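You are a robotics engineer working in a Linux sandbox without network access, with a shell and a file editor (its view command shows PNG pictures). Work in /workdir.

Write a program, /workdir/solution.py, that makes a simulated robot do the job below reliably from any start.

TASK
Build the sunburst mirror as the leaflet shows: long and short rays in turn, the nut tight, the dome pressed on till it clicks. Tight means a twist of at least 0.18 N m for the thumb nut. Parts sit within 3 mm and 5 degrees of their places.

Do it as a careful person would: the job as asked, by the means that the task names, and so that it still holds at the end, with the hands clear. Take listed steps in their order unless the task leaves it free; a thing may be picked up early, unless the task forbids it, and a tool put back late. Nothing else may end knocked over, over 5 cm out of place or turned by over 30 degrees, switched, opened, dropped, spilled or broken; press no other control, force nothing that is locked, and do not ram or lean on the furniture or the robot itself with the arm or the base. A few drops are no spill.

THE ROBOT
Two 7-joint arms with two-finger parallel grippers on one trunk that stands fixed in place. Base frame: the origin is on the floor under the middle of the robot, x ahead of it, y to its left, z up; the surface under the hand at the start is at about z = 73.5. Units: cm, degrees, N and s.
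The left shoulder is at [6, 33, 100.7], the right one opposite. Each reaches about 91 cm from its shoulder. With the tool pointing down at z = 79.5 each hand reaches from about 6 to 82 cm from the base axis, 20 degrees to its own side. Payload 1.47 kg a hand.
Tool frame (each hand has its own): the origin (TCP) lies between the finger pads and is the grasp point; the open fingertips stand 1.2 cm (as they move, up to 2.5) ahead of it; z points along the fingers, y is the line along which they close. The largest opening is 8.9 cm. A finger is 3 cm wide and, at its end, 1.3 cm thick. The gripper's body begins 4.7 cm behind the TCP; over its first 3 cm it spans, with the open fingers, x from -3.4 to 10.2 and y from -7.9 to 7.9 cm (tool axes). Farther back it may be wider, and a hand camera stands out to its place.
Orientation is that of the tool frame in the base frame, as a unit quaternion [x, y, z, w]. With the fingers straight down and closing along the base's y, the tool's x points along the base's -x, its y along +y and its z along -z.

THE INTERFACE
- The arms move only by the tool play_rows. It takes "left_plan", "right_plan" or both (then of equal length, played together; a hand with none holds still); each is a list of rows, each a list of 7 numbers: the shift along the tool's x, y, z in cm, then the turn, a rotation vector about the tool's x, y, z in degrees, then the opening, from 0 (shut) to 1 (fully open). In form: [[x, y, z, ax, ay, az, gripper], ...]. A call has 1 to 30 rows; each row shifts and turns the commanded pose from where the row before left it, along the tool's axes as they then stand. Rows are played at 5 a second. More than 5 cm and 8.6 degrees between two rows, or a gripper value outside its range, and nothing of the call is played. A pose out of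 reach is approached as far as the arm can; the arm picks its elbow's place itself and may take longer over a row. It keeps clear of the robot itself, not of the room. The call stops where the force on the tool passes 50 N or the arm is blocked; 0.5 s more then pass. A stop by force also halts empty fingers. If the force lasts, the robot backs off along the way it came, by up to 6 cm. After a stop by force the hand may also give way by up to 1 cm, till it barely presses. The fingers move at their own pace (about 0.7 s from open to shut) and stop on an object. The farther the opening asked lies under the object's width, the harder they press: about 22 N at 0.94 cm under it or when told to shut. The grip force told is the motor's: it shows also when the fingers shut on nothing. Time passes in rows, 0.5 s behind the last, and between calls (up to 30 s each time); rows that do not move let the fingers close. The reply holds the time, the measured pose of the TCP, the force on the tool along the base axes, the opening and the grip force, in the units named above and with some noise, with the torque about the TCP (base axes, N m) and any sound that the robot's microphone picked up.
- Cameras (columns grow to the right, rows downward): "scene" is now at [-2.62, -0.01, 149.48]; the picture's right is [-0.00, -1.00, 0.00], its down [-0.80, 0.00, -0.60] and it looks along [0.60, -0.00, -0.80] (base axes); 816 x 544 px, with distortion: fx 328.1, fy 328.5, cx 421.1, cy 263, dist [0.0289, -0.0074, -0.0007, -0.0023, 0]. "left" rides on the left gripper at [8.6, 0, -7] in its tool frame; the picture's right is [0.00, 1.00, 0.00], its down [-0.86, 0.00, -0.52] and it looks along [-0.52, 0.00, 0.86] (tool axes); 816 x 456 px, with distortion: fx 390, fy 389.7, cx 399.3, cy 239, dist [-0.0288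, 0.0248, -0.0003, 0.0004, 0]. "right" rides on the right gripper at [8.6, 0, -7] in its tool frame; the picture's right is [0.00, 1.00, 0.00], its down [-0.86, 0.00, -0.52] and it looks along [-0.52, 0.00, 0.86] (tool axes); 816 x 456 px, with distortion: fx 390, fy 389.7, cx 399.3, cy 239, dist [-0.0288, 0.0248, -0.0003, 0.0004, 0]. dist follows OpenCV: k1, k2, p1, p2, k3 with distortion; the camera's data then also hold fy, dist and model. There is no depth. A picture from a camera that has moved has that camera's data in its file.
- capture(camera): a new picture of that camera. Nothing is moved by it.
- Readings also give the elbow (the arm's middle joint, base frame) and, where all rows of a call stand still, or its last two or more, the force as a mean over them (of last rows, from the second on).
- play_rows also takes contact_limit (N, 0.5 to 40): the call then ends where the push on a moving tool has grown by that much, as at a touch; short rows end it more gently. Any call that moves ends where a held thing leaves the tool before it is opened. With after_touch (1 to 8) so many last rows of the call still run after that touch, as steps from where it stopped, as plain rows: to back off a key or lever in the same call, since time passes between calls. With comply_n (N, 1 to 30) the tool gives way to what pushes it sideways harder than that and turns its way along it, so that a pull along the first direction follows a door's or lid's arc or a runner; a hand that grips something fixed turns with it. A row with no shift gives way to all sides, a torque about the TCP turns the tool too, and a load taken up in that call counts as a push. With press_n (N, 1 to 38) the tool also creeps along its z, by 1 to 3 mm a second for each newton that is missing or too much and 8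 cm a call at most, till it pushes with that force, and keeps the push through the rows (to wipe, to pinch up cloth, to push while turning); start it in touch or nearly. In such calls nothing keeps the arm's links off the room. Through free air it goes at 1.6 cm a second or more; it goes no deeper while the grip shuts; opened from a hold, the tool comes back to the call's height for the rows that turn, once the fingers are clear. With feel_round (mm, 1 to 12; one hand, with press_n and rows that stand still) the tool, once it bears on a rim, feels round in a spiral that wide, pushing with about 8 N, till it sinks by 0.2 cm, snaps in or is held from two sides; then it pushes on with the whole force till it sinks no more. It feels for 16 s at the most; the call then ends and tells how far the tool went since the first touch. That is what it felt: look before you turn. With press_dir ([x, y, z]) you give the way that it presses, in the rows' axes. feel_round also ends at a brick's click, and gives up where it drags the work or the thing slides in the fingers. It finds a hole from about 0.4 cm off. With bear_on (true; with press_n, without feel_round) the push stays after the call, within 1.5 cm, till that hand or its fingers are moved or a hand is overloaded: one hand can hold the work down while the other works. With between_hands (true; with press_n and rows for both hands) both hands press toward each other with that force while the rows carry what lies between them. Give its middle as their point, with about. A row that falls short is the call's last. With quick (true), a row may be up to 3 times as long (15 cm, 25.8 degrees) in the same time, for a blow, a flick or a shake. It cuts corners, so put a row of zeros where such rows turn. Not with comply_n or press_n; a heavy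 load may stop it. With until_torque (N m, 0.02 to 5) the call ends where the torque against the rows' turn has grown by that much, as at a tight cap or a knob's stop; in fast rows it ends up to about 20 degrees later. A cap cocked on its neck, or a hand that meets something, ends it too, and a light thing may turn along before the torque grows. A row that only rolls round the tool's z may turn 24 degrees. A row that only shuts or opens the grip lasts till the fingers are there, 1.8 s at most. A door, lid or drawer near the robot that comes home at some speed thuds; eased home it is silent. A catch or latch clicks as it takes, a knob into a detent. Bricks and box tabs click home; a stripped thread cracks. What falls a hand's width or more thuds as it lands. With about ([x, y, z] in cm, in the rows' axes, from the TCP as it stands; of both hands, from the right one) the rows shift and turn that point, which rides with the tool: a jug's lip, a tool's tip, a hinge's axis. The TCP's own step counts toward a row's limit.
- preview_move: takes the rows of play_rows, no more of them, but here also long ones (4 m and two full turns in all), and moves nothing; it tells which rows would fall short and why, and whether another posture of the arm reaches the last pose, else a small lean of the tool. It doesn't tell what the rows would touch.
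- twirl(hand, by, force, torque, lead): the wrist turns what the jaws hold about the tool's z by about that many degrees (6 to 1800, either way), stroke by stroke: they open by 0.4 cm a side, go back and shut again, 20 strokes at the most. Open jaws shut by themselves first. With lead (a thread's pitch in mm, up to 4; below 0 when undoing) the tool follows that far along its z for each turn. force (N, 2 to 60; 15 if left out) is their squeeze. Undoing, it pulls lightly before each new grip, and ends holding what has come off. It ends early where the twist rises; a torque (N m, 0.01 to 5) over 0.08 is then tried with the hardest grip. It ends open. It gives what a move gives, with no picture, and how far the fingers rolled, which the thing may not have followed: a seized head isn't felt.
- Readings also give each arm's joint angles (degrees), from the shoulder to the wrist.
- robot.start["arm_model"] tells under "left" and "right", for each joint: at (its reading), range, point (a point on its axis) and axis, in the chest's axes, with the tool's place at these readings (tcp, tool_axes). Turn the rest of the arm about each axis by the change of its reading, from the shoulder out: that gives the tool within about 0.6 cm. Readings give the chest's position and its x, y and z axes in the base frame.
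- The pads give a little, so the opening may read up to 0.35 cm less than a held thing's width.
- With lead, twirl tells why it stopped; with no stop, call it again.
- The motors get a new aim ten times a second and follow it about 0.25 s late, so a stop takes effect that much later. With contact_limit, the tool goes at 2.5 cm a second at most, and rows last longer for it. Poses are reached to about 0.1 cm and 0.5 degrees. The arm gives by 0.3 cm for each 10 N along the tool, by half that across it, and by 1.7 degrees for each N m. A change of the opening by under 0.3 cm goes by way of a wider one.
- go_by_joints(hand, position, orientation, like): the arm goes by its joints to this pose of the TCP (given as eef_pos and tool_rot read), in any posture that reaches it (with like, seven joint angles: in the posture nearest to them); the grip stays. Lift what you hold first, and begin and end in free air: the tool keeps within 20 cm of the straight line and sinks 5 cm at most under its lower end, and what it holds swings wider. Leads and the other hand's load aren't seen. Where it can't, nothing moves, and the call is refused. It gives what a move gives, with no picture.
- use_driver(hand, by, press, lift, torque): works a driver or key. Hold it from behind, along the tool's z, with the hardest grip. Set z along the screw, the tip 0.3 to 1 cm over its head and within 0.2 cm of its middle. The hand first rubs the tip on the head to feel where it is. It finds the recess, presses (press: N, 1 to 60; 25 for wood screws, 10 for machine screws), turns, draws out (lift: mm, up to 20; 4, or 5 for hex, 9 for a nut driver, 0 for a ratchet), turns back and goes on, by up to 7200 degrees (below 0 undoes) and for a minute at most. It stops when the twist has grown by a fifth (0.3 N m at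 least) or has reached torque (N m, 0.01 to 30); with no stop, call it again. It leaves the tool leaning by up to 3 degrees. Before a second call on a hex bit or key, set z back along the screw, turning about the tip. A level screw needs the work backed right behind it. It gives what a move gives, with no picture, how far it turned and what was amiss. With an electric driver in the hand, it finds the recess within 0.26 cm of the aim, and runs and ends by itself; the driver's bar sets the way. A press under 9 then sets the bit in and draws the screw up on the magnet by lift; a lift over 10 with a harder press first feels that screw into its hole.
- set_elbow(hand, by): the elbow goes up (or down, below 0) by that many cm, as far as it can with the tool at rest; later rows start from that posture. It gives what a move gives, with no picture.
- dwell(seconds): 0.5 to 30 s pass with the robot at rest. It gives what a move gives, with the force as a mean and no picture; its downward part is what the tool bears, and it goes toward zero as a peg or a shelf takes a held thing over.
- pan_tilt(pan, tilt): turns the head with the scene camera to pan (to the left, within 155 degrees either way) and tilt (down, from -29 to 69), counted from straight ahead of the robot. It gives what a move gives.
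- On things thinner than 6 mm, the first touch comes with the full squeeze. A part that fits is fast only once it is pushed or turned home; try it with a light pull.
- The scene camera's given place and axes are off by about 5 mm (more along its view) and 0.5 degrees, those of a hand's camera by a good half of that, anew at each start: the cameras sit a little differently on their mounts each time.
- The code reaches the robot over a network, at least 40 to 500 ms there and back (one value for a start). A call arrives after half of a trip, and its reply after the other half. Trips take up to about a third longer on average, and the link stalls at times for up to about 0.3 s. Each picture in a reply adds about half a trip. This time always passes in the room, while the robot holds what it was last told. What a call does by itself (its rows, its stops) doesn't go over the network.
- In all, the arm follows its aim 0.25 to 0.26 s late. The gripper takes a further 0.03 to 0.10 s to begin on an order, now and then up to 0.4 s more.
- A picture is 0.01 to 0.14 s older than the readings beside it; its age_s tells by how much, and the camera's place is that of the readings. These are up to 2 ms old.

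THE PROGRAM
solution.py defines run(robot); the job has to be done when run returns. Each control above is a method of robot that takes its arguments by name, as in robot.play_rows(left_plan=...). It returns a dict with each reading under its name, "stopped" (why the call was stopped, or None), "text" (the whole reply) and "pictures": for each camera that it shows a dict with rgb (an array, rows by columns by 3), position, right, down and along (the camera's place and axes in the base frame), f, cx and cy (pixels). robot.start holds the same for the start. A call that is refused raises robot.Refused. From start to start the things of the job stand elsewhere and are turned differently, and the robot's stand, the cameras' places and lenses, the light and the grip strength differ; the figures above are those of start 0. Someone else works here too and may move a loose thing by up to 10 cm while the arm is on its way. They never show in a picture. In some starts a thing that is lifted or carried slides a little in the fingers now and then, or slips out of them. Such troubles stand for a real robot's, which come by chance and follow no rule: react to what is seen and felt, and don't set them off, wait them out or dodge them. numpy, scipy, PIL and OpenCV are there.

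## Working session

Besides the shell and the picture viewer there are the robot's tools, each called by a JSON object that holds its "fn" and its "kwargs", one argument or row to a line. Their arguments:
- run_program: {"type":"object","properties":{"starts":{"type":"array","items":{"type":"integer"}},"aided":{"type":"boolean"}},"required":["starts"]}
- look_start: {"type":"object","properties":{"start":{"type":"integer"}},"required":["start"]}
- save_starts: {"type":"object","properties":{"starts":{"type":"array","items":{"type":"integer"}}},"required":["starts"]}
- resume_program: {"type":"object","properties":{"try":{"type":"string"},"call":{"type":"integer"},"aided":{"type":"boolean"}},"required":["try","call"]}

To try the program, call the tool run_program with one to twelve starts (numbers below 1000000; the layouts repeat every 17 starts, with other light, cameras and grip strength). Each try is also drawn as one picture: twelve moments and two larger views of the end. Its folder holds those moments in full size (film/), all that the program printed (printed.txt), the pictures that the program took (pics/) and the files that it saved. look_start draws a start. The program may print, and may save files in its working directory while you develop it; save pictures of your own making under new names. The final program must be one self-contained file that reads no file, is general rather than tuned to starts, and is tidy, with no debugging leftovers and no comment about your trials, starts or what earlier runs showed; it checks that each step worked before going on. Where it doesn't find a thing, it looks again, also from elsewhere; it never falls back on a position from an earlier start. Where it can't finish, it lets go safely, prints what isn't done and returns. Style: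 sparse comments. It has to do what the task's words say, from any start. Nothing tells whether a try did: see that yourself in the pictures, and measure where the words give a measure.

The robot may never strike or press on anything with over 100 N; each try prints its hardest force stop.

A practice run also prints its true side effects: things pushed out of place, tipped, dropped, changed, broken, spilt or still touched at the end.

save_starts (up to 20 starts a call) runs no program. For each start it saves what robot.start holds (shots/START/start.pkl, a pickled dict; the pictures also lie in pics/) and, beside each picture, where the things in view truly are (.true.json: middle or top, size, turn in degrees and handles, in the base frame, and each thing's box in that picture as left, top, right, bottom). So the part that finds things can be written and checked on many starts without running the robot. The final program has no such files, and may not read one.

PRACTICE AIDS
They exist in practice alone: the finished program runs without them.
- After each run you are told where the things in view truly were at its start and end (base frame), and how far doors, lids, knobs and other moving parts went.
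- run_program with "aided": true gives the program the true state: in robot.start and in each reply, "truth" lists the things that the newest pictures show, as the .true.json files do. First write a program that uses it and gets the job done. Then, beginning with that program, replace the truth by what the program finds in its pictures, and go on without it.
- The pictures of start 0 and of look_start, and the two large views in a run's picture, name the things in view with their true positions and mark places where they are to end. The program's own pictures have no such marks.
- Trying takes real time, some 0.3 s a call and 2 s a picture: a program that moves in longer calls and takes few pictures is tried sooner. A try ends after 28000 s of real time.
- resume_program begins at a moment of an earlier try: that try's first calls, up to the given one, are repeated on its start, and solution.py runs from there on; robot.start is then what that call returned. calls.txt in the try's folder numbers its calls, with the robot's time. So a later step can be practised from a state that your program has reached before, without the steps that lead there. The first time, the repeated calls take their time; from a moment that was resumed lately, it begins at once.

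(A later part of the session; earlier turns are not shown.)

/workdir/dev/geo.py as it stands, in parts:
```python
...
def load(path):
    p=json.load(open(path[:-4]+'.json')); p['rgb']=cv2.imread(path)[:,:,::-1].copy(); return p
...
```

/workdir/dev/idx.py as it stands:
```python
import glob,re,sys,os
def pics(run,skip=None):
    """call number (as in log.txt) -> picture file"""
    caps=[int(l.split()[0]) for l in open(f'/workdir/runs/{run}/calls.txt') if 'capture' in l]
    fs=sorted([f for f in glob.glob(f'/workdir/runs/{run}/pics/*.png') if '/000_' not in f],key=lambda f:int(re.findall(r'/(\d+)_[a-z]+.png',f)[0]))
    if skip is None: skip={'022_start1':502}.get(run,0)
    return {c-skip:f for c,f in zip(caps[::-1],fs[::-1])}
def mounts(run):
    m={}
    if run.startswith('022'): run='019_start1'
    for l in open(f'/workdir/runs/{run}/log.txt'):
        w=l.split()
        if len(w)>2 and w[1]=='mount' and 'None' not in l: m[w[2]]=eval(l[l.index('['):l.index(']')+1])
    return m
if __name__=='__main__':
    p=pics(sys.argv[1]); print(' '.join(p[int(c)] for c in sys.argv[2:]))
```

```bash
cd /workdir/dev && ls ../tmp/*.png | head -80 | xargs -n1 basename | tr '\n' ' '; grep -c . ../runs/024_start0/log.txt; python3 idx.py 024_start0 113 115; python3 - <<'EOF'
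from idx import *
p=pics('024_start0'); print(sorted(p)[:40])
EOF
cat view.py
```

```text
a.png b.png c.png end0.png end1.png end10.png end11.png end12.png end13.png end14.png end15.png end16.png end2.png end3.png end4.png end5.png end6.png end7.png end8.png end9.png m0.png m1.png m2.png map0.png map1.png map10.png map11.png map12.png map13.png map14.png map15.png map16.png map2.png map3.png map4.png map5.png map6.png map7.png map8.png map9.png v.png 96
[8, 10, 12, 14, 16, 18, 22, 24, 26, 28, 30, 35, 42, 51, 56, 65, 72, 75, 77, 79, 81, 83, 86, 97, 99, 102, 114, 116, 119, 121, 123, 127, 129, 132, 139, 148, 153, 162, 169, 172]
import sys, cv2, numpy as np
def tile(files, out, cols=2, scale=1.0, flip=True):
    ims=[]
    for f in files:
        im=cv2.imread(f)
        if flip and 'scene' not in f: im=im[::-1,::-1].copy()
        im=cv2.resize(im,None,fx=scale,fy=scale,interpolation=cv2.INTER_CUBIC if scale>1 else cv2.INTER_AREA)
        cv2.putText(im,f.split('/')[-1],(5,18),0,0.6,(0,255,255),1)
        ims.append(im)
    h=max(i.shape[0] for i in ims); w=max(i.shape[1] for i in ims)
    ims=[cv2.copyMakeBorder(i,0,h-i.shape[0],0,w-i.shape[1],0) for i in ims]
    while len(ims)%cols: ims.append(np.zeros_like(ims[0]))
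    cv2.imwrite(out,np.vstack([np.hstack(ims[i:i+cols]) for i in range(0,len(ims),cols)]))
if __name__=='__main__':
    tile(sys.argv[4:], sys.argv[1], int(sys.argv[2]), float(sys.argv[3]))Traceback (most recent call last):
  File "/workdir/dev/idx.py", line 16, in <module>
    p=pics(sys.argv[1]); print(' '.join(p[int(c)] for c in sys.argv[2:]))
                               ~~~~~~~~^^^^^^^^^^^^^^^^^^^^^^^^^^^^^^^^^
  File "/workdir/dev/idx.py", line 16, in <genexpr>
    p=pics(sys.argv[1]); print(' '.join(p[int(c)] for c in sys.argv[2:]))
                                        ~^^^^^^^^
KeyError: 113
```

```bash
cd /workdir/dev && python3 view.py ../tmp/a.png 2 0.9 $(python3 idx.py 024_start0 102 114 116 119); python3 - <<'EOF'
from idx import *
import cv2,numpy as np
p=pics('024_start0')
im=cv2.imread(p[14]); print(p[14])
import glob
# leaflet close-ups
fs=[p[k] for k in (14,16,28,30)]
cv2.imwrite('../tmp/b.png',np.vstack([np.hstack([cv2.imread(f) for f in fs[:2]]),np.hstack([cv2.imread(f) for f in fs[2:]])]))
EOF
```

```text
/workdir/runs/024_start0/pics/017_left.png
```

View /workdir/tmp/a.png

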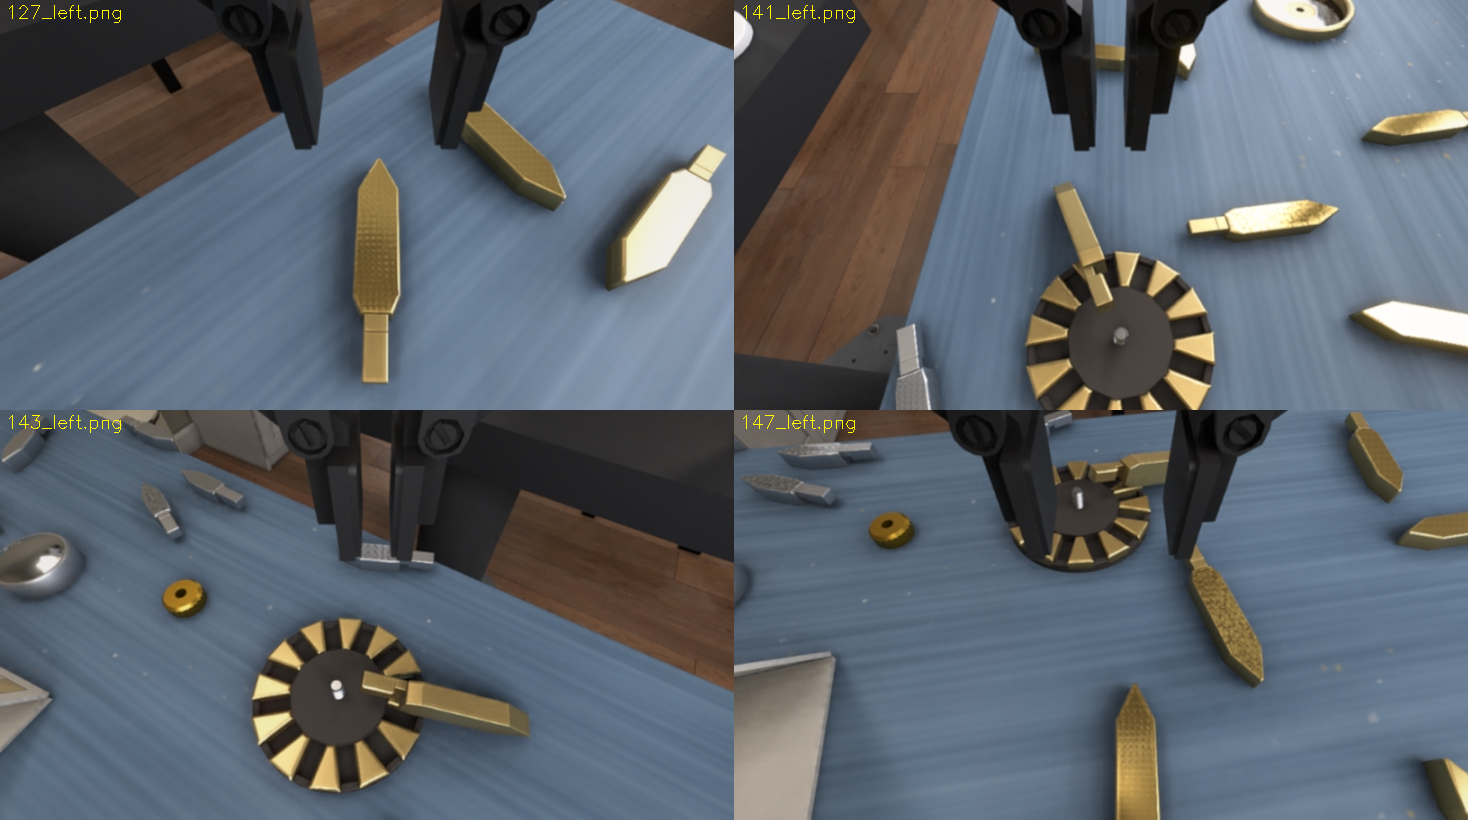

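View /workdir/tmp/b.png

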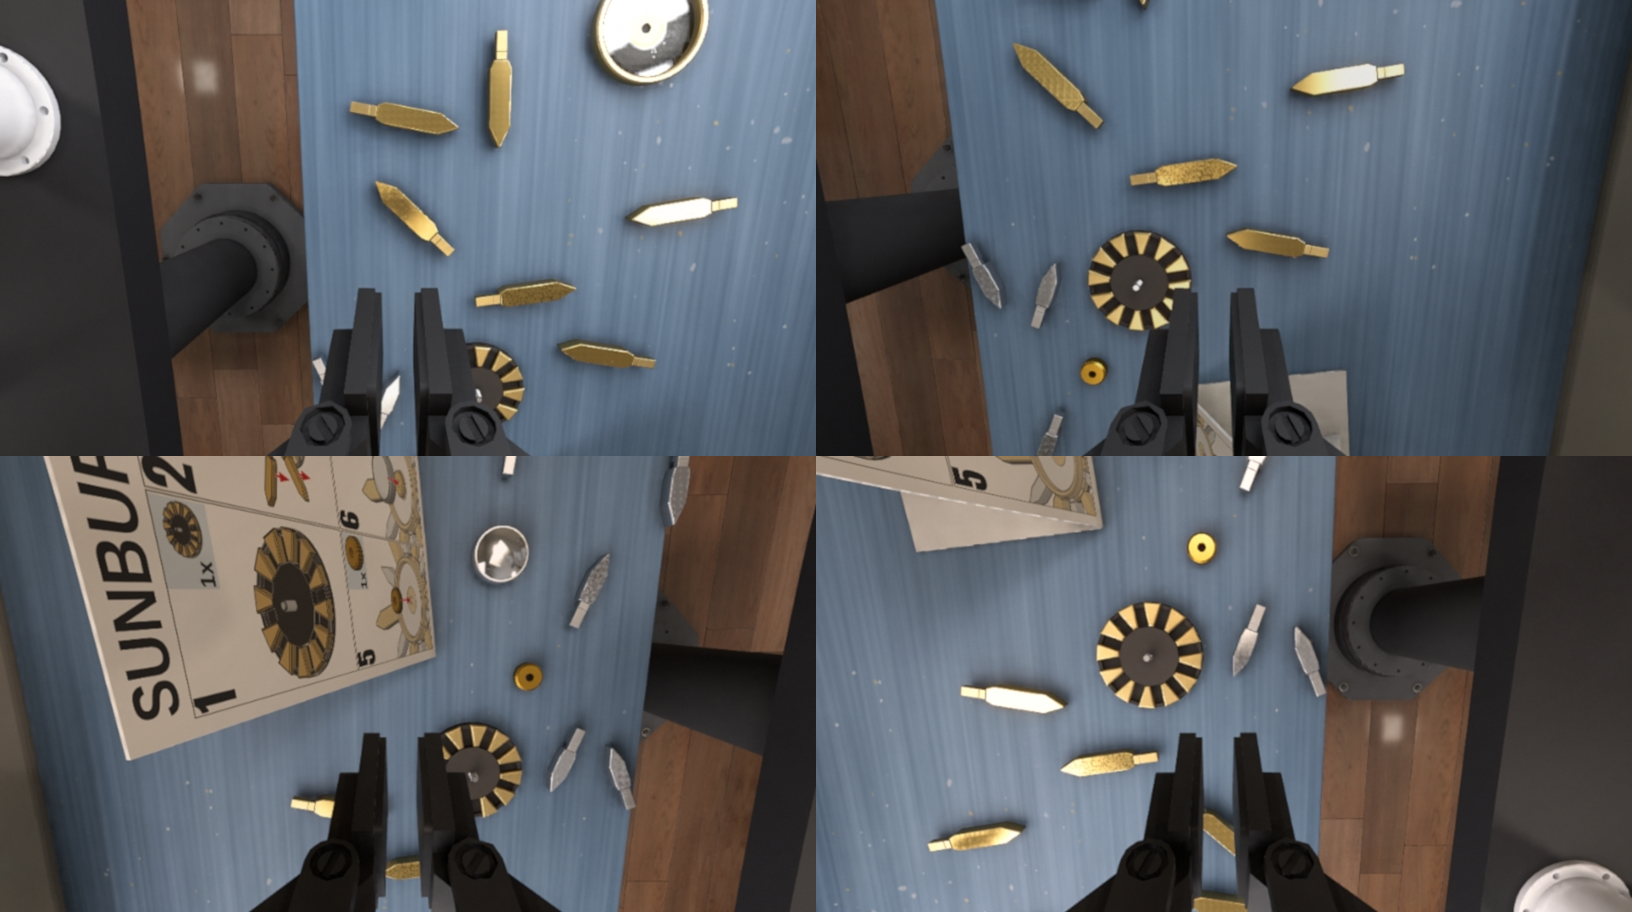

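```bash
cd /workdir/dev && python3 - <<'EOF'
import cv2,numpy as np
d='/workdir/runs/024_start0/pics/'
a=cv2.imread(d+'143_left.png')[::-1,::-1][260:370,380:610]; b=cv2.imread(d+'141_left.png')[::-1,::-1][190:360,330:460]
b=np.rot90(b,-1)
a=cv2.resize(a,None,fx=5,fy=5,interpolation=cv2.INTER_CUBIC); b=cv2.resize(np.ascontiguousarray(b),None,fx=5,fy=5,interpolation=cv2.INTER_CUBIC)
b=cv2.copyMakeBorder(b,0,0,0,a.shape[1]-b.shape[1],0)
cv2.imwrite('../tmp/a.png',np.vstack([a,b])[:, :])
EOF
ls /workdir/runs/024_start0/pics | tail -5; tail -22 ../runs/024_start0/log.txt | cut -c1-160
```

```text
568_left.png
577_left.json
577_left.png
586_left.json
586_left.png
 426 gauge <long 62.07 26.26 111.5 z4.92 s0.47> [0.04, 0.04] best 0.47 0.04 | true [-0.07, 0.04] z 79.1 yaw 111.0
 435 sight <long 62.86 24.15 111.2 z0.00 s1.73> | true [-0.01, 0.04] z 74.2 yaw 111.0
 438 sight <long 62.87 24.12 111.1 z0.00 s1.68> | true [-0.02, 0.06] z 74.2 yaw 111.0
 444 grasp left <long 62.87 24.12 111.1 z0.00 s1.68> 0 3.50 2.10 [-0.01, -0.03, -0.04]
 447 gauge <long 62.16 26.42 111.5 z4.95 s0.45> [0.05, 0.01] best 0.48 0.11 | true [-0.04, 0.11] z 79.1 yaw 111.0
 456 sight <long 62.98 23.98 110.5 z0.00 s1.68> | true [-0.04, 0.1] z 74.2 yaw 111.0
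 459 sight <long 62.98 24.02 110.6 z0.00 s1.73> | true [-0.03, 0.06] z 74.2 yaw 111.0
 465 grasp left <long 62.98 24.02 110.6 z0.00 s1.73> 0 3.50 2.12 [-0.03, 0.03, 0.0]
 468 gauge <long 61.99 26.43 110.9 z5.09 s0.51> [-0.02, -0.02] best 0.51 -0.02 | true [-0.02, 0.04] z 79.3 yaw 111.0
 475 sight <long 63.11 23.95 110.9 z0.00 s1.61> | true [0.03, 0.03] z 74.2 yaw 111.0
 478 sight <long 63.12 23.94 110.9 z0.00 s1.76> | true [0.02, 0.04] z 74.2 yaw 111.0
 484 grasp left <long 63.12 23.94 110.9 z0.00 s1.76> 0 3.50 2.09 [0.1, 0.03, 0.02]
 487 gauge <long 62.03 26.38 111.7 z4.89 s0.51> [0.0, 0.02] best 0.52 0.00 | true [0.0, 0.1] z 79.1 yaw 111.0
 495 sight <long 63.04 23.96 111.0 z0.00 s1.68> | true [0.0, 0.02] z 74.2 yaw 111.0
 498 sight <long 63.04 23.97 111.0 z0.00 s1.71> | true [0.0, 0.02] z 74.2 yaw 111.0
 502 grasp left <long 63.04 23.97 111.0 z0.00 s1.71> 0 3.50 2.08 [-0.04, -0.04, 0.13]
 505 gauge <long 61.98 26.33 111.0 z5.09 s0.51> [0.03, -0.02] best 0.51 -0.33 | true [-0.03, 0.09] z 79.3 yaw 111.0
 514 sight <long 62.87 23.99 110.9 z0.00 s1.71> | true [-0.02, 0.1] z 74.2 yaw 111.0
 517 sight <long 62.84 24.00 111.0 z0.00 s1.69> | true [0.0, 0.09] z 74.2 yaw 111.0
 523 grasp left <long 62.84 24.00 111.0 z0.00 s1.69> 0 3.50 2.07 [0.15, -0.07, -0.01]
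 526 gauge <long 62.09 26.34 111.3 z4.94 s0.42> [0.05, 0.02] best 0.48 0.13 | true [-0.08, 0.08] z 79.2 yaw 111.0
 534 sight <long 62.95 24.03 111.0 z0.00 s1.71> | true [-0.0, 0.05] z 74.2 yaw 111.0
```

View /workdir/tmp/a.png

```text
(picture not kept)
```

```bash
cd /workdir && ls runs/024_start0/pics | sed -n 1,6p; ls runs/024_start0/pics | grep -c true; python3 -c "
import json,glob
f=sorted(glob.glob('shots/0/pics/*.true.json'))[0]
d=json.load(open(f)); print(f, type(d)); print(json.dumps(d)[:700])
"; cat dev/geo.py | head -30; ls dev
```

```text
000_left.json
000_left.png
000_right.json
000_right.png
000_scene.json
000_scene.png
0
shots/0/pics/000_left.true.json <class 'dict'>
{"time_s": 0.0, "things": [{"name": "slotted mirror hub", "centre": [55.0, 2.2, 74.9], "size": [11.2, 11.2, 2.8], "yaw": -81.0, "tilt": 0, "foot_top_z": [73.5, 76.2], "box": [221, 175, 333, 273]}, {"name": "long gold ray", "centre": [59.9, 13.8, 74.2], "size": [10.9, 2.1, 1.4], "yaw": 8.0, "tilt": 0, "foot_top_z": [73.5, 74.9], "box": [377, 223, 403, 308]}, {"name": "short silver ray", "centre": [43.7, -17.4, 74.2], "size": [7.7, 1.7, 1.4], "yaw": -112.0, "tilt": 0, "foot_top_z": [73.5, 74.9], "box": [-21, 96, 87, 141]}, {"name": "long gold ray", "centre": [47.8, 22.3, 74.2], "size": [10.9, 2.1, 1.4], "yaw": 136.0, "tilt": 0, "foot_top_z": [73.5, 74.9], "box": [433, 117, 527, 206]}, {"name":
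import numpy as np, cv2, json, pickle
def load(path):
    p=json.load(open(path[:-4]+'.json')); p['rgb']=cv2.imread(path)[:,:,::-1].copy(); return p
def proj(p, P):
    R=np.array([p['right'],p['down'],p['along']],float)
    q=(np.asarray(P,float)-np.array(p['position']))@R.T
    x=q[...,0]/q[...,2]; y=q[...,1]/q[...,2]
    k1,k2,p1,p2,k3=p['dist']; r2=x*x+y*y
    d=1+k1*r2+k2*r2*r2+k3*r2**3
    xd=x*d+2*p1*x*y+p2*(r2+2*x*x); yd=y*d+p1*(r2+2*y*y)+2*p2*x*y
    return np.stack([p['f']*xd+p['cx'],p['fy']*yd+p['cy']],-1)
def plane(p, o, u, v, ur, vr, s, grid=True):
    a=np.arange(ur[0],ur[1],1/s); b=np.arange(vr[1],vr[0],-1/s)
    A,B=np.meshgrid(a,b)
    P=np.array(o)+A[...,None]*np.array(u)+B[...,None]*np.array(v)
    uv=proj(p,P).astype(np.float32)
    im=cv2.remap(p['rgb'],uv[...,0],uv[...,1],cv2.INTER_CUBIC)[:,:,::-1].copy()
    if grid:
        ov=im.copy()
        for k in range(int(np.ceil(ur[0])),int(ur[1])+1):
            x=int(round((k-ur[0])*s)); cv2.line(ov,(x,0),(x,im.shape[0]),(0,255,0),1); cv2.putText(im,str(k),(x+2,12),0,0.4,(0,0,255))
        for k in range(int(np.ceil(vr[0])),int(vr[1])+1):
            y=int(round((vr[1]-k)*s)); cv2.line(ov,(0,y),(im.shape[1],y),(0,255,0),1); cv2.putText(im,str(k),(2,y-2),0,0.4,(0,0,255))
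        im=cv2.addWeighted(im,0.7,ov,0.3,0)
    return im
def ax(yaw):
    a=np.radians(yaw); return np.array([np.cos(a),np.sin(a),0]),np.array([-np.sin(a),np.cos(a),0])
from scipy.spatial.transform import Rotation as Rot
FIX={'left':np.array([0.0,-0.26,-0.06,0.1,-0.1,-0.23]),'right':np.array([-0.065,0.16,-0.68,0.1,0,-0.45])}
def cal(path,fix=None):
build.sh
e1.py
e2.py
e3.py
e4.py
e5.py
e6.py
e7.py
e8.py
e9.py
ed.py
geo.py
idx.py
lib0.py
note.py
off.py
s1.py
src
src_v1
t_bz.py
t_circ.py
t_col.py
t_det.py
t_det2.py
t_det3.py
t_gauge.py
t_gauge2.py
t_h2.py
t_h3.py
t_hover.py
t_hub.py
t_ins.py
t_ov.py
t_plan.py
t_prof.py
t_scene.py
t_scene2.py
truth.py
view.py
vis0.py
x1.py
x2.py
```

```bash
cd /workdir && for s in 0 4 6 9; do echo == $s; grep -E "grasp|TROUBLE" runs/024_start$s/log.txt | cut -c1-90 | awk '/held thing|not in the fingers/{print "slip after grasp no", n; exit} /grasp/{n++}'; done; grep -E "grasp|TROUBLE" runs/019_start11/log.txt | cut -c1-120 | awk '/TROUBLE/{print n, $0} /grasp/{n++}'; sed -n '/^ 12[4-9]/,/^ 14[0-9]/p' runs/024_start9/log.txt | cut -c1-180; echo; sed -n '/^ 40[0-9]/,/^ 46[0-9]/p' runs/024_start9/log.txt | cut -c1-170
```

```text
== 0
slip after grasp no 3
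== 4
slip after grasp no 7
== 6
slip after grasp no 8
== 9
slip after grasp no 4
4  164 TROUBLE the ray is not in its slot
5  215 TROUBLE the ray is not in its slot
10  362 TROUBLE the ray is not in its slot
11  415 TROUBLE the ray is not in its slot
14  478 TROUBLE the right arm was stopped in row 12 (right hand): the held thing left the tool; the commanded pose is now t
16  614 TROUBLE the ray is not in its slot
20  707 TROUBLE the fingers missed the bezel
21  723 TROUBLE the fingers missed the bezel
22  738 TROUBLE the fingers missed the bezel
 124 survey [('long', 1.46), ('dome', 1.43)] 16
 127 sight <hub 57.81 25.56 9.2 z0.00 s1.81> | true [0.39, -0.26] z 74.9 yaw 9.0
 131 grasp left <hub 57.81 25.56 9.2 z0.00 s1.81> 165 2.80 0.74 [-0.03, -0.01, 0.02]
 134 TROUBLE the hub is not in the fingers 325.30 left [51.5, 3.4, 82.6] o0.0 hub[52.0,3.5,74.9]9.0
 152 mount left [0.1, -0.13, -0.52, 0.2, -0.36, -0.21]
 155 sight <long 50.68 33.50 -168.2 z0.00 s1.51> | true [0.04, 0.03] z 74.2 yaw -168.0
 161 grasp left <long 50.68 33.50 -168.2 z0.00 s1.51> 0 3.50 2.15 [0.04, 0.2, 0.08]
 164 gauge <long 51.62 6.04 99.1 z5.59 s0.59> [-0.03, -0.06] best 0.59 -0.03 | true [0.06, 0.02] z 79.8 yaw 99.0
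 164 sight <hub 52.01 3.46 9.2 z0.00 s1.81> | true [-0.01, 0.04] z 74.9 yaw 9.0
 170 insert 3 [-0.05, -0.03, 0.0] | true [0.04, -0.05] z 74.2 yaw 99.0
 174 touch -0.00
 176 sight <hub 52.05 3.38 9.2 z0.00 s1.86> | true [0.05, 0.02] z 74.9 yaw 9.0
 176 seat <long 50.67 11.66 99.6 z0.00 s0.62> [0.02, 0.04] 0.45 | true [0.05, 0.01] z 74.2 yaw 99.0
 179 sight <long 52.82 41.25 -19.5 z0.00 s1.78> | true [0.06, -0.0] z 74.2 yaw -20.0
 185 grasp left <long 52.82 41.25 -19.5 z0.00 s1.78> 180 3.50 2.12 [0.06, 0.04, 0.04]
 188 gauge <long 49.97 1.66 38.9 z5.47 s0.64> [0.14, -0.08] best 0.66 0.14 | true [0.07, 0.04] z 79.7 yaw 39.0
 188 sight <hub 52.02 3.42 9.1 z0.00 s1.76> | true [0.08, -0.02] z 74.9 yaw 9.0
 195   stir 0.12 -0.02
 195 insert 1 [0.02, 0.0, -0.02] | true [0.09, 0.01] z 74.2 yaw 39.0
 199 touch 0.02
 201 sight <hub 52.04 3.48 9.6 z0.00 s1.89> | true [-0.04, -0.08] z 74.9 yaw 9.0
 201 seat <long 58.56 8.69 39.0 z0.00 s0.87> [-0.03, -0.14] -0.58 | true [-0.05, 0.03] z 74.2 yaw 39.0
 204 sight <long 67.02 44.79 136.3 z0.00 s1.67> | true [-0.03, 0.02] z 74.2 yaw 136.0
 208 grasp left <long 67.02 44.79 136.3 z0.00 s1.67> 0 3.50 2.14 [-0.04, -0.04, 0.06]
 211 gauge <long 49.72 4.36 160.5 z5.46 s0.57> [-0.01, -0.05] best 0.60 0.12 | true [-0.07, 0.04] z 79.7 yaw 160.0
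 211 sight <hub 52.01 3.46 9.2 z0.00 s1.72> | true [-0.01, -0.06] z 74.9 yaw 9.0
 217 insert 5 [-0.09, 0.07, -0.01] | true [0.03, -0.08] z 74.2 yaw 160.0
 221 touch -0.00
 223 sight <hub 52.06 3.42 9.4 z0.00 s1.80> | true [0.04, -0.02] z 74.9 yaw 9.0
 223 seat <long 44.19 6.39 159.5 z0.00 s0.96> [0.04, -0.01] 0.04 | true [-0.07, -0.03] z 74.2 yaw 160.0
 226 sight <long 71.13 35.42 12.4 z0.00 s1.62> | true [0.14, -0.05] z 74.2 yaw 12.0
 230 grasp left <long 71.13 35.42 12.4 z0.00 s1.62> 180 3.50 2.13 [-0.05, 0.09, 0.02]
 233 gauge <long 49.71 4.34 -20.1 z5.54 s0.66> [-0.02, -0.08] best 0.66 -0.02 | true [0.12, -0.03] z 79.7 yaw -20.0
 233 sight <hub 52.07 3.42 9.4 z0.00 s1.72> | true [0.03, -0.02] z 74.9 yaw 9.0
 238   stir 0.12 0.01
 238 insert 11 [0.08, -0.01, 0.01] | true [0.17, -0.13] z 74.2 yaw -21.0
 242 touch 0.01
 244 sight <hub 52.19 3.34 9.7 z0.00 s1.83> | true [0.01, -0.04] z 74.9 yaw 10.0
 244 seat <long 60.08 0.37 -20.8 z0.00 s0.62> [0.06, -0.04] -0.42 | true [-0.0, -0.02] z 74.2 yaw -21.0
 249 sight <short 45.83 -9.11 -26.5 z0.00 s1.65> | true [0.44, 0.27] z 74.2 yaw -27.0
 253 grasp right <short 45.83 -9.11 -26.5 z0.00 s1.65> 180 3.10 1.74 [-0.08, -0.01, 0.01]
 256 gauge <short 49.27 -24.51 73.2 z5.06 s0.29> [0.11, 0.03] best 0.29 0.11 | true [0.03, 0.17] z 79.3 yaw 74.0
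 265 sight <short 50.42 -22.14 73.0 z0.00 s1.67> | true [-0.43, 0.41] z 74.2 yaw 74.0
 295 survey [('dome', 1.46)] 12
 298 sight <nut 56.14 -9.36 0.0 z0.00 s1.72> | true [-0.24, 0.46] z 74.1 yaw -69.0
 303 grasp right <nut 56.14 -9.36 0.0 z0.00 s1.72> 240 4.40 2.91 [0.02, 0.02, -0.08]
 306 gauge <nut 66.29 -13.32 50.4 z5.01 s0.90> [0.09, 0.41] best 0.90 0.09 | true [-0.08, 0.28] z 79.1 yaw -22.0
 315 sight <nut 65.41 -10.76 50.5 z0.00 s1.66> | true [-0.41, 0.06] z 74.1 yaw -22.0
 320 sight <long 84.18 40.49 -71.9 z0.00 s1.40> | true [0.08, 0.03] z 74.2 yaw -72.0
 320 drag <long 84.18 40.49 -71.9 z0.00 s1.40> 40.00 2.50 2.50 [-12.91, -1.48]
 325 dragged [-12.68, -1.35, 0.13] 2.47 None | true [1.59, -1.59] z 74.2 yaw -68.0
 334 sight <long 72.77 37.47 -68.2 z0.00 s1.32> | true [0.08, -0.05] z 74.2 yaw -68.0
 340 grasp left <long 72.77 37.47 -68.2 z0.00 s1.32> 0 3.50 2.12 [0.06, -0.03, -0.09]
 343 gauge <long 50.21 1.80 -140.4 z5.67 s0.49> [0.03, -0.06] best 0.61 0.19 | true [-0.08, 0.0] z 79.8 yaw -141.0
 343 sight <hub 52.15 3.33 9.6 z0.00 s1.73> | true [0.05, -0.03] z 74.9 yaw 10.0
 348   stir 0.12 0.03
 348 insert 7 [-0.12, -0.02, 0.03] | true [0.0, 0.08] z 74.2 yaw -140.0
 352 touch 0.01
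 354 sight <hub 52.18 3.42 9.9 z0.00 s1.81> | true [0.02, -0.02] z 74.9 yaw 9.0
 354 seat <long 45.64 -2.05 -139.7 z0.00 s0.84> [0.16, 0.0] 0.42 | true [0.06, 0.03] z 74.2 yaw -140.0
 357 sight <long 78.82 17.46 -89.2 z0.00 s1.70> | true [0.07, -0.04] z 74.2 yaw -89.0
 357 drag <long 78.82 17.46 -89.2 z0.00 s1.70> 25.00 2.50 2.50 [-8.3, 3.48]
 362 dragged [-8.26, 3.53, -0.17] 2.48 None | true [0.67, -2.52] z 74.2 yaw -85.0
 371 sight <long 71.17 18.45 -84.8 z0.00 s1.60> | true [0.02, -0.02] z 74.2 yaw -85.0
 377 grasp left <long 71.17 18.45 -84.8 z0.00 s1.60> 180 3.50 2.06 [0.03, 0.03, -0.03]
 380 gauge <long 51.77 6.08 -80.2 z5.60 s0.61> [0.18, -0.06] best 0.88 0.04 | true [0.03, -0.07] z 79.8 yaw -80.0
 380 sight <hub 52.18 3.39 9.3 z0.00 s1.85> | true [0.02, 0.01] z 74.9 yaw 9.0
 384 insert 9 [0.02, 0.0, 0.01] | true [0.04, -0.1] z 74.2 yaw -81.0
 388 touch 0.02
 390 sight <hub 52.17 3.39 9.4 z0.00 s1.81> | true [0.03, 0.01] z 74.9 yaw 9.0
 390 seat <long 53.59 -4.94 -80.8 z0.00 s0.81> [0.08, 0.04] -0.23 | true [-0.01, -0.03] z 74.2 yaw -81.0
 395 sight <short 47.24 20.16 -137.7 z0.00 s1.66> | true [0.02, -0.03] z 74.2 yaw -137.0
 401 grasp left <short 47.24 20.16 -137.7 z0.00 s1.66> 0 3.10 1.67 [-0.1, -0.05, -0.04]
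 404 gauge <short 50.59 5.35 129.8 z5.38 s0.67> [0.06, -0.02] best 0.67 0.06 | true [-0.01, 0.01] z 79.6 yaw 129.0
 404 sight <hub 52.15 3.41 9.4 z0.00 s1.85> | true [0.05, -0.01] z 74.9 yaw 9.0
 411   stir 0.12 0.27
 412   stir 0.22 0.28
 413   stir 0.30 0.28
 413 insert 4 [-0.02, 0.06, 0.28] | true [-0.04, -0.08] z 74.3 yaw 129.0
 415 gauge <short 50.60 5.27 129.5 z5.50 s0.70> [-0.09, -0.04] best 0.73 -0.09 | true [-0.01, -0.0] z 79.6 yaw 129.0
 415 sight <hub 52.19 3.38 9.5 z0.00 s1.76> | true [0.01, 0.02] z 74.9 yaw 10.0
 419   stir 0.12 0.25
 420   stir 0.22 0.27
 421   stir 0.30 0.25
 421 insert 4 [0.03, -0.03, 0.25] | true [0.05, -0.03] z 74.3 yaw 129.0
 425 touch 0.02
 427 sight <hub 52.23 3.39 9.5 z0.00 s1.83> | true [0.07, 0.01] z 74.9 yaw 10.0
 427 seat <short 46.82 9.85 130.0 z0.00 s0.89> [0.05, 0.07] 0.51 | true [0.08, -0.04] z 74.2 yaw 129.0
 440 mount right [-0.47, -0.29, -0.08, 0.49, -0.16, 0.22]
 446 sight <short 56.17 -14.01 -178.5 z0.00 s1.76> | true [0.01, 0.08] z 74.2 yaw -179.0
 452 grasp right <short 56.17 -14.01 -178.5 z0.00 s1.76> 0 3.10 1.66 [-0.05, -0.07, -0.1]
 455 gauge <short 51.42 0.96 -110.3 z5.47 s0.47> [0.09, 0.06] best 0.55 -0.30 | true [0.01, -0.01] z 79.7 yaw -110.0
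 455 sight <hub 52.25 3.35 -110.5 z0.00 s1.80> | true [0.05, 0.05] z 74.9 yaw 10.0
 460 insert 0 [-0.02, -0.01, 0.01] | true [-0.01, 0.06] z 74.2 yaw -110.0
 464 touch 0.02
 466 sight <hub 52.23 3.37 -110.4 z0.00 s1.84> | true [-0.03, 0.03] z 74.9 yaw 9.0
 466 seat <short 49.30 -4.56 -110.2 z0.00 s0.92> [0.09, 0.03] 0.27 | true [0.01, 0.12] z 74.2 yaw -110.0
 471 sight <short 46.86 9.83 129.9 z0.00 s1.45> | true [0.04, -0.02] z 74.2 yaw 129.0
 477 grasp right <short 46.86 9.83 129.9 z0.00 s1.45> 0 2.25 1.72 [-0.04, -0.04, 0.0]
 480 gauge <short 49.74 2.96 -170.7 z5.38 s0.67> [0.01, 0.05] best 0.72 -0.00 | true [0.05, -0.03] z 79.6 yaw -171.0
 480 sight <hub 52.17 3.34 -110.4 z0.00 s1.85> | true [0.03, 0.06] z 74.9 yaw 10.0
 486 insert 10 [0.01, 0.05, 0.0] | true [-0.02, -0.06] z 74.2 yaw -171.0
 490 touch 0.01
 492 sight <hub 52.18 3.31 -110.2 z0.00 s1.83> | true [0.02, -0.01] z 74.9 yaw 10.0
 492 seat <short 43.95 1.87 -170.7 z0.00 s0.91> [-0.02, 0.03] -0.41 | true [-0.05, 0.11] z 74.2 yaw -171.0
 497 sight <short 50.04 -21.70 73.9 z0.00 s1.76> | true [-0.05, -0.03] z 74.2 yaw 74.0
 500 grasp right <short 50.04 -21.70 73.9 z0.00 s1.76> 180 3.10 1.70 [-0.01, -0.02, -0.03]
 503 gauge <short 50.50 5.24 -49.3 z5.40 s0.46> [0.15, 0.03] best 0.70 0.09 | true [0.0, 0.06] z 79.6 yaw -50.0
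 503 sight <hub 52.19 3.34 -110.1 z0.00 s1.70> | true [0.01, -0.04] z 74.9 yaw 10.0
 506 insert 2 [-0.08, 0.05, -0.01] | true [-0.05, 0.1] z 74.2 yaw -50.0
 510 touch 0.01
 512 sight <hub 52.19 3.36 -110.1 z0.00 s1.69> | true [0.01, 0.04] z 74.9 yaw 10.0
 512 seat <short 57.66 -3.00 -49.6 z0.00 s0.97> [0.01, 0.11] 0.49 | true [-0.04, 0.01] z 74.2 yaw -50.0
 515 sight <short 64.52 -20.84 -156.4 z0.00 s1.87> | true [-0.03, 0.08] z 74.2 yaw -157.0
 521 grasp right <short 64.52 -20.84 -156.4 z0.00 s1.87> 0 3.10 1.73 [-0.07, 0.02, -0.07]
 524 gauge <short 50.38 5.12 131.2 z5.51 s0.42> [-0.01, 0.13] best 0.45 -0.37 | true [0.01, -0.02] z 79.7 yaw 130.0
 524 sight <hub 52.20 3.34 -110.2 z0.00 s1.74> | true [0.0, 0.06] z 74.9 yaw 10.0
 528 insert 8 [0.1, -0.0, 0.01] | true [-0.05, 0.02] z 74.2 yaw 130.0
 532 touch 0.03
 534 sight <hub 52.19 3.34 -110.0 z0.00 s1.71> | true [0.01, 0.06] z 74.9 yaw 10.0
 534 seat <short 46.76 9.79 129.8 z0.00 s0.97> [0.06, 0.02] -0.16 | true [0.03, 0.0] z 74.2 yaw 130.0
 537 sight <short 56.35 -26.49 -78.6 z0.00 s1.73> | true [0.02, -0.01] z 74.2 yaw -79.0
 543 grasp right <short 56.35 -26.49 -78.6 z0.00 s1.73> 180 3.10 1.73 [0.08, -0.0, -0.02]
 546 gauge <short 51.32 0.74 70.9 z5.50 s0.49> [0.28, 0.05] best 0.51 -0.90 | true [0.01, 0.03] z 79.7 yaw 70.0
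 546 sight <hub 52.15 3.33 -110.0 z0.00 s1.77> | true [0.05, 0.07] z 74.9 yaw 10.0
 552 insert 6 [-0.08, 0.04, 0.01] | true [-0.03, -0.06] z 74.2 yaw 70.0
 556 touch 0.02
 558 sight <hub 52.15 3.31 -110.0 z0.00 s1.87> | true [0.05, -0.01] z 74.9 yaw 10.0
 558 seat <short 54.92 11.20 70.8 z0.00 s1.00> [-0.01, 0.09] 0.76 | true [0.06, -0.06] z 74.2 yaw 70.0
 563 sight <bezel 57.86 57.28 0.0 z0.00 s1.34> | true [0.04, 0.02] z 74.2 yaw 169.0
 569 grasp left <bezel 57.86 57.28 0.0 z0.00 s1.34> 210 5.30 7.09 [0.07, 0.06, -0.03]
 571 washer <washer 57.79 57.25 0.0 z3.89 s0.92> [-0.09, -0.0] | true [-0.08, -0.05] z 78.0 yaw 169.0
 573 washer <washer 49.80 4.64 -62.6 z6.62 s0.96> [-0.05, 0.06] | true [-0.05, 0.01] z 80.8 yaw 106.0
 573 sight <hub 52.17 3.41 -110.4 z0.00 s1.67> | true [0.03, -0.11] z 74.9 yaw 10.0
 578 stud [-0.05, -0.03, -0.18] | true [-0.07, -0.01] z 75.6 yaw 106.0
 583 sight <hub 52.18 3.43 -110.1 z0.00 s1.70> | true [-0.08, -0.03] z 74.9 yaw 10.0
 583 stacked <bezel 52.19 3.41 -110.1 z1.40 s0.62> [0.02, -0.02] z 1.49 | true [0.01, -0.01] z 75.6 yaw 107.0
 588 sight <nut 64.91 -10.79 0.0 z0.00 s1.62> | true [0.09, 0.09] z 74.1 yaw -22.0
 594 grasp right <nut 64.91 -10.79 0.0 z0.00 s1.62> 195 4.40 2.95 [0.11, -0.03, -0.02]
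 597 gauge <nut 54.11 1.55 123.3 z6.51 s0.81> [0.04, 0.01] best 0.83 0.04 | true [0.02, 0.03] z 80.6 yaw 101.0
 597 sight <hub 52.20 3.36 -110.2 z0.00 s1.74> | true [-0.1, 0.04] z 74.9 yaw 10.0
 602 stud [-0.04, 0.02, 0.74] | true [-0.1, 0.04] z 76.7 yaw 101.0
 603 stroke None [52.05, 3.48, 78.67] 0.21 [-0.07, 0.0, 0.02] 4.35 | true [-0.0, 0.14] z 76.6 yaw -96.0
 607 sight <hub 52.23 3.41 -110.3 z0.00 s1.70> | true [-0.03, 0.09] z 74.9 yaw 10.0
 607 stacked <nut 52.22 3.41 -110.3 z2.45 s0.75> [-0.01, 0.01] z 2.35 | true [-0.02, 0.09] z 76.6 yaw -96.0
 613 sight <hub 52.22 3.40 -110.2 z0.00 s1.68> | true [-0.02, 0.1] z 74.9 yaw 10.0
 619 stroke None [52.15, 3.31, 78.05] 0.26 [0.01, -0.02, 0.02] 4.35 | true [-0.02, 0.1] z 76.5 yaw 65.0
 622 stroke None [52.16, 3.32, 78.24] 0.10 [0.01, 0.01, 0.02] 4.45 | true [-0.02, 0.1] z 76.4 yaw -131.0
 628 stroke None [52.12, 3.41, 78.08] -0.27 [-0.02, -0.02, 0.02] 4.39 | true [-0.02, 0.0] z 76.4 yaw 35.0
 632 stroke None [52.04, 3.43, 78.16] 0.26 [-0.03, 0.02, -0.01] 4.44 | true [-0.02, 0.0] z 76.3 yaw -156.0
 637 stroke None [52.08, 3.36, 78.15] 0.21 [0.0, -0.03, -0.01] 4.41 | true [-0.02, 0.0] z 76.2 yaw 12.0
 641 stroke None [52.07, 3.34, 78.09] -0.21 [-0.02, -0.03, -0.04] 4.41 | true [-0.02, 0.0] z 76.2 yaw 175.0
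 647 stroke None [52.13, 3.27, 78.15] -0.10 [-0.03, 0.0, 0.01] 4.43 | true [-0.02, 0.0] z 76.1 yaw -12.0
 653 stroke None [52.2, 3.24, 78.14] -0.02 [-0.01, -0.03, -0.03] 4.39 | true [-0.02, -0.1] z 76.0 yaw 155.0
 656 stroke None [52.26, 3.26, 78.14] -0.05 [0.02, 0.04, 0.0] 4.43 | true [-0.02, -0.1] z 76.0 yaw -36.0
 659 stroke None [52.13, 3.3, 78.01] 0.06 [0.01, -0.01, -0.02] 4.40 | true [-0.02, -0.1] z 75.9 yaw 138.0
 663 stroke stopped in row 5 (right hand): the torque grew by the amount asked; the commanded pose is now the measured one [52.2, 3.33, 78.12] -42.05 [-0.01, -0.04, 0.01] 3.01 | tr
 667 sight <hub 52.19 3.26 -106.0 z0.00 s1.76> | true [0.01, 0.04] z 74.9 yaw 14.0
 682 pin [-0.01, -0.02, -0.34] [-3.8, 4.2, 14.7] [52.5, 11.4, -7.9, 149.7, -140.7, 33.8, 76.3] | true [0.01, 0.04] z 74.9 yaw 14.0
 683 stroke stopped in row 14 (right hand): the torque grew by the amount asked; the commanded pose is now the measured one [52.17, 3.15, 78.11] -33.39 [-0.04, 0.0, -0.16] 2.88 | t
 684 pin after [0.02, -0.04, -0.34] [-1.8, 1.9, 10.9] | true [0.01, -0.06] z 74.9 yaw 12.0
 689 pin [0.02, -0.04, -0.34] [-1.3, 2.1, 10.8] [52.3, 11.4, -7.7, 149.8, -141.1, 33.8, 76.6] | true [0.01, -0.06] z 74.9 yaw 12.0
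 690 stroke stopped in row 5 (right hand): the torque grew by the amount asked; the commanded pose is now the measured one [52.17, 3.11, 78.17] -3.26 [0.02, -0.02, -0.24] 2.86 | tr
 691 pin after [0.03, -0.05, -0.34] [-0.8, 0.8, 11.5] | true [0.01, -0.16] z 74.9 yaw 12.0
 700 sight <dome 46.75 -15.50 0.0 z0.00 s1.67> | true [-0.05, 0.0] z 74.6 yaw 75.0
 706 grasp right <dome 46.75 -15.50 0.0 z0.00 s1.67> 210 6.90 5.47 [0.0, -0.02, 0.07]
 709 gauge <dome 50.28 1.78 8.1 z6.38 s0.56> [0.1, 0.04] best 0.56 0.10 | true [-0.03, -0.07] z 81.0 yaw 83.0
 709 sight <hub 52.15 3.06 -107.5 z0.00 s1.72> | true [0.05, 0.04] z 74.9 yaw 12.0
 714 HEARD snap
 714 stud [-0.01, 0.04, 0.05] | true [-0.05, 0.04] z 76.6 yaw 83.0
 715 dome None 5.15 None
 716 dome None 5.14 None
 717 dome None 5.08 None
 721 sight <hub 51.98 3.11 -107.4 z0.00 s1.79> | true [0.02, 0.09] z 74.9 yaw 12.0
 721 stacked <dome 52.03 3.07 -107.4 z1.85 s0.66> [0.05, -0.04] z 1.74 | true [-0.03, 0.13] z 76.6 yaw 84.0
 724 sight <hub 52.00 3.11 -107.4 z0.00 s1.78> | true [-0.0, 0.09] z 74.9 yaw 12.0
 729 dome None 6.62 None

 401 grasp left <short 47.24 20.16 -137.7 z0.00 s1.66> 0 3.10 1.67 [-0.1, -0.05, -0.04]
 404 gauge <short 50.59 5.35 129.8 z5.38 s0.67> [0.06, -0.02] best 0.67 0.06 | true [-0.01, 0.01] z 79.6 yaw 129.0
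 404 sight <hub 52.15 3.41 9.4 z0.00 s1.85> | true [0.05, -0.01] z 74.9 yaw 9.0
 411   stir 0.12 0.27
 412   stir 0.22 0.28
 413   stir 0.30 0.28
 413 insert 4 [-0.02, 0.06, 0.28] | true [-0.04, -0.08] z 74.3 yaw 129.0
 415 gauge <short 50.60 5.27 129.5 z5.50 s0.70> [-0.09, -0.04] best 0.73 -0.09 | true [-0.01, -0.0] z 79.6 yaw 129.0
 415 sight <hub 52.19 3.38 9.5 z0.00 s1.76> | true [0.01, 0.02] z 74.9 yaw 10.0
 419   stir 0.12 0.25
 420   stir 0.22 0.27
 421   stir 0.30 0.25
 421 insert 4 [0.03, -0.03, 0.25] | true [0.05, -0.03] z 74.3 yaw 129.0
 425 touch 0.02
 427 sight <hub 52.23 3.39 9.5 z0.00 s1.83> | true [0.07, 0.01] z 74.9 yaw 10.0
 427 seat <short 46.82 9.85 130.0 z0.00 s0.89> [0.05, 0.07] 0.51 | true [0.08, -0.04] z 74.2 yaw 129.0
 440 mount right [-0.47, -0.29, -0.08, 0.49, -0.16, 0.22]
 446 sight <short 56.17 -14.01 -178.5 z0.00 s1.76> | true [0.01, 0.08] z 74.2 yaw -179.0
 452 grasp right <short 56.17 -14.01 -178.5 z0.00 s1.76> 0 3.10 1.66 [-0.05, -0.07, -0.1]
 455 gauge <short 51.42 0.96 -110.3 z5.47 s0.47> [0.09, 0.06] best 0.55 -0.30 | true [0.01, -0.01] z 79.7 yaw -110.0
 455 sight <hub 52.25 3.35 -110.5 z0.00 s1.80> | true [0.05, 0.05] z 74.9 yaw 10.0
 460 insert 0 [-0.02, -0.01, 0.01] | true [-0.01, 0.06] z 74.2 yaw -110.0
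```

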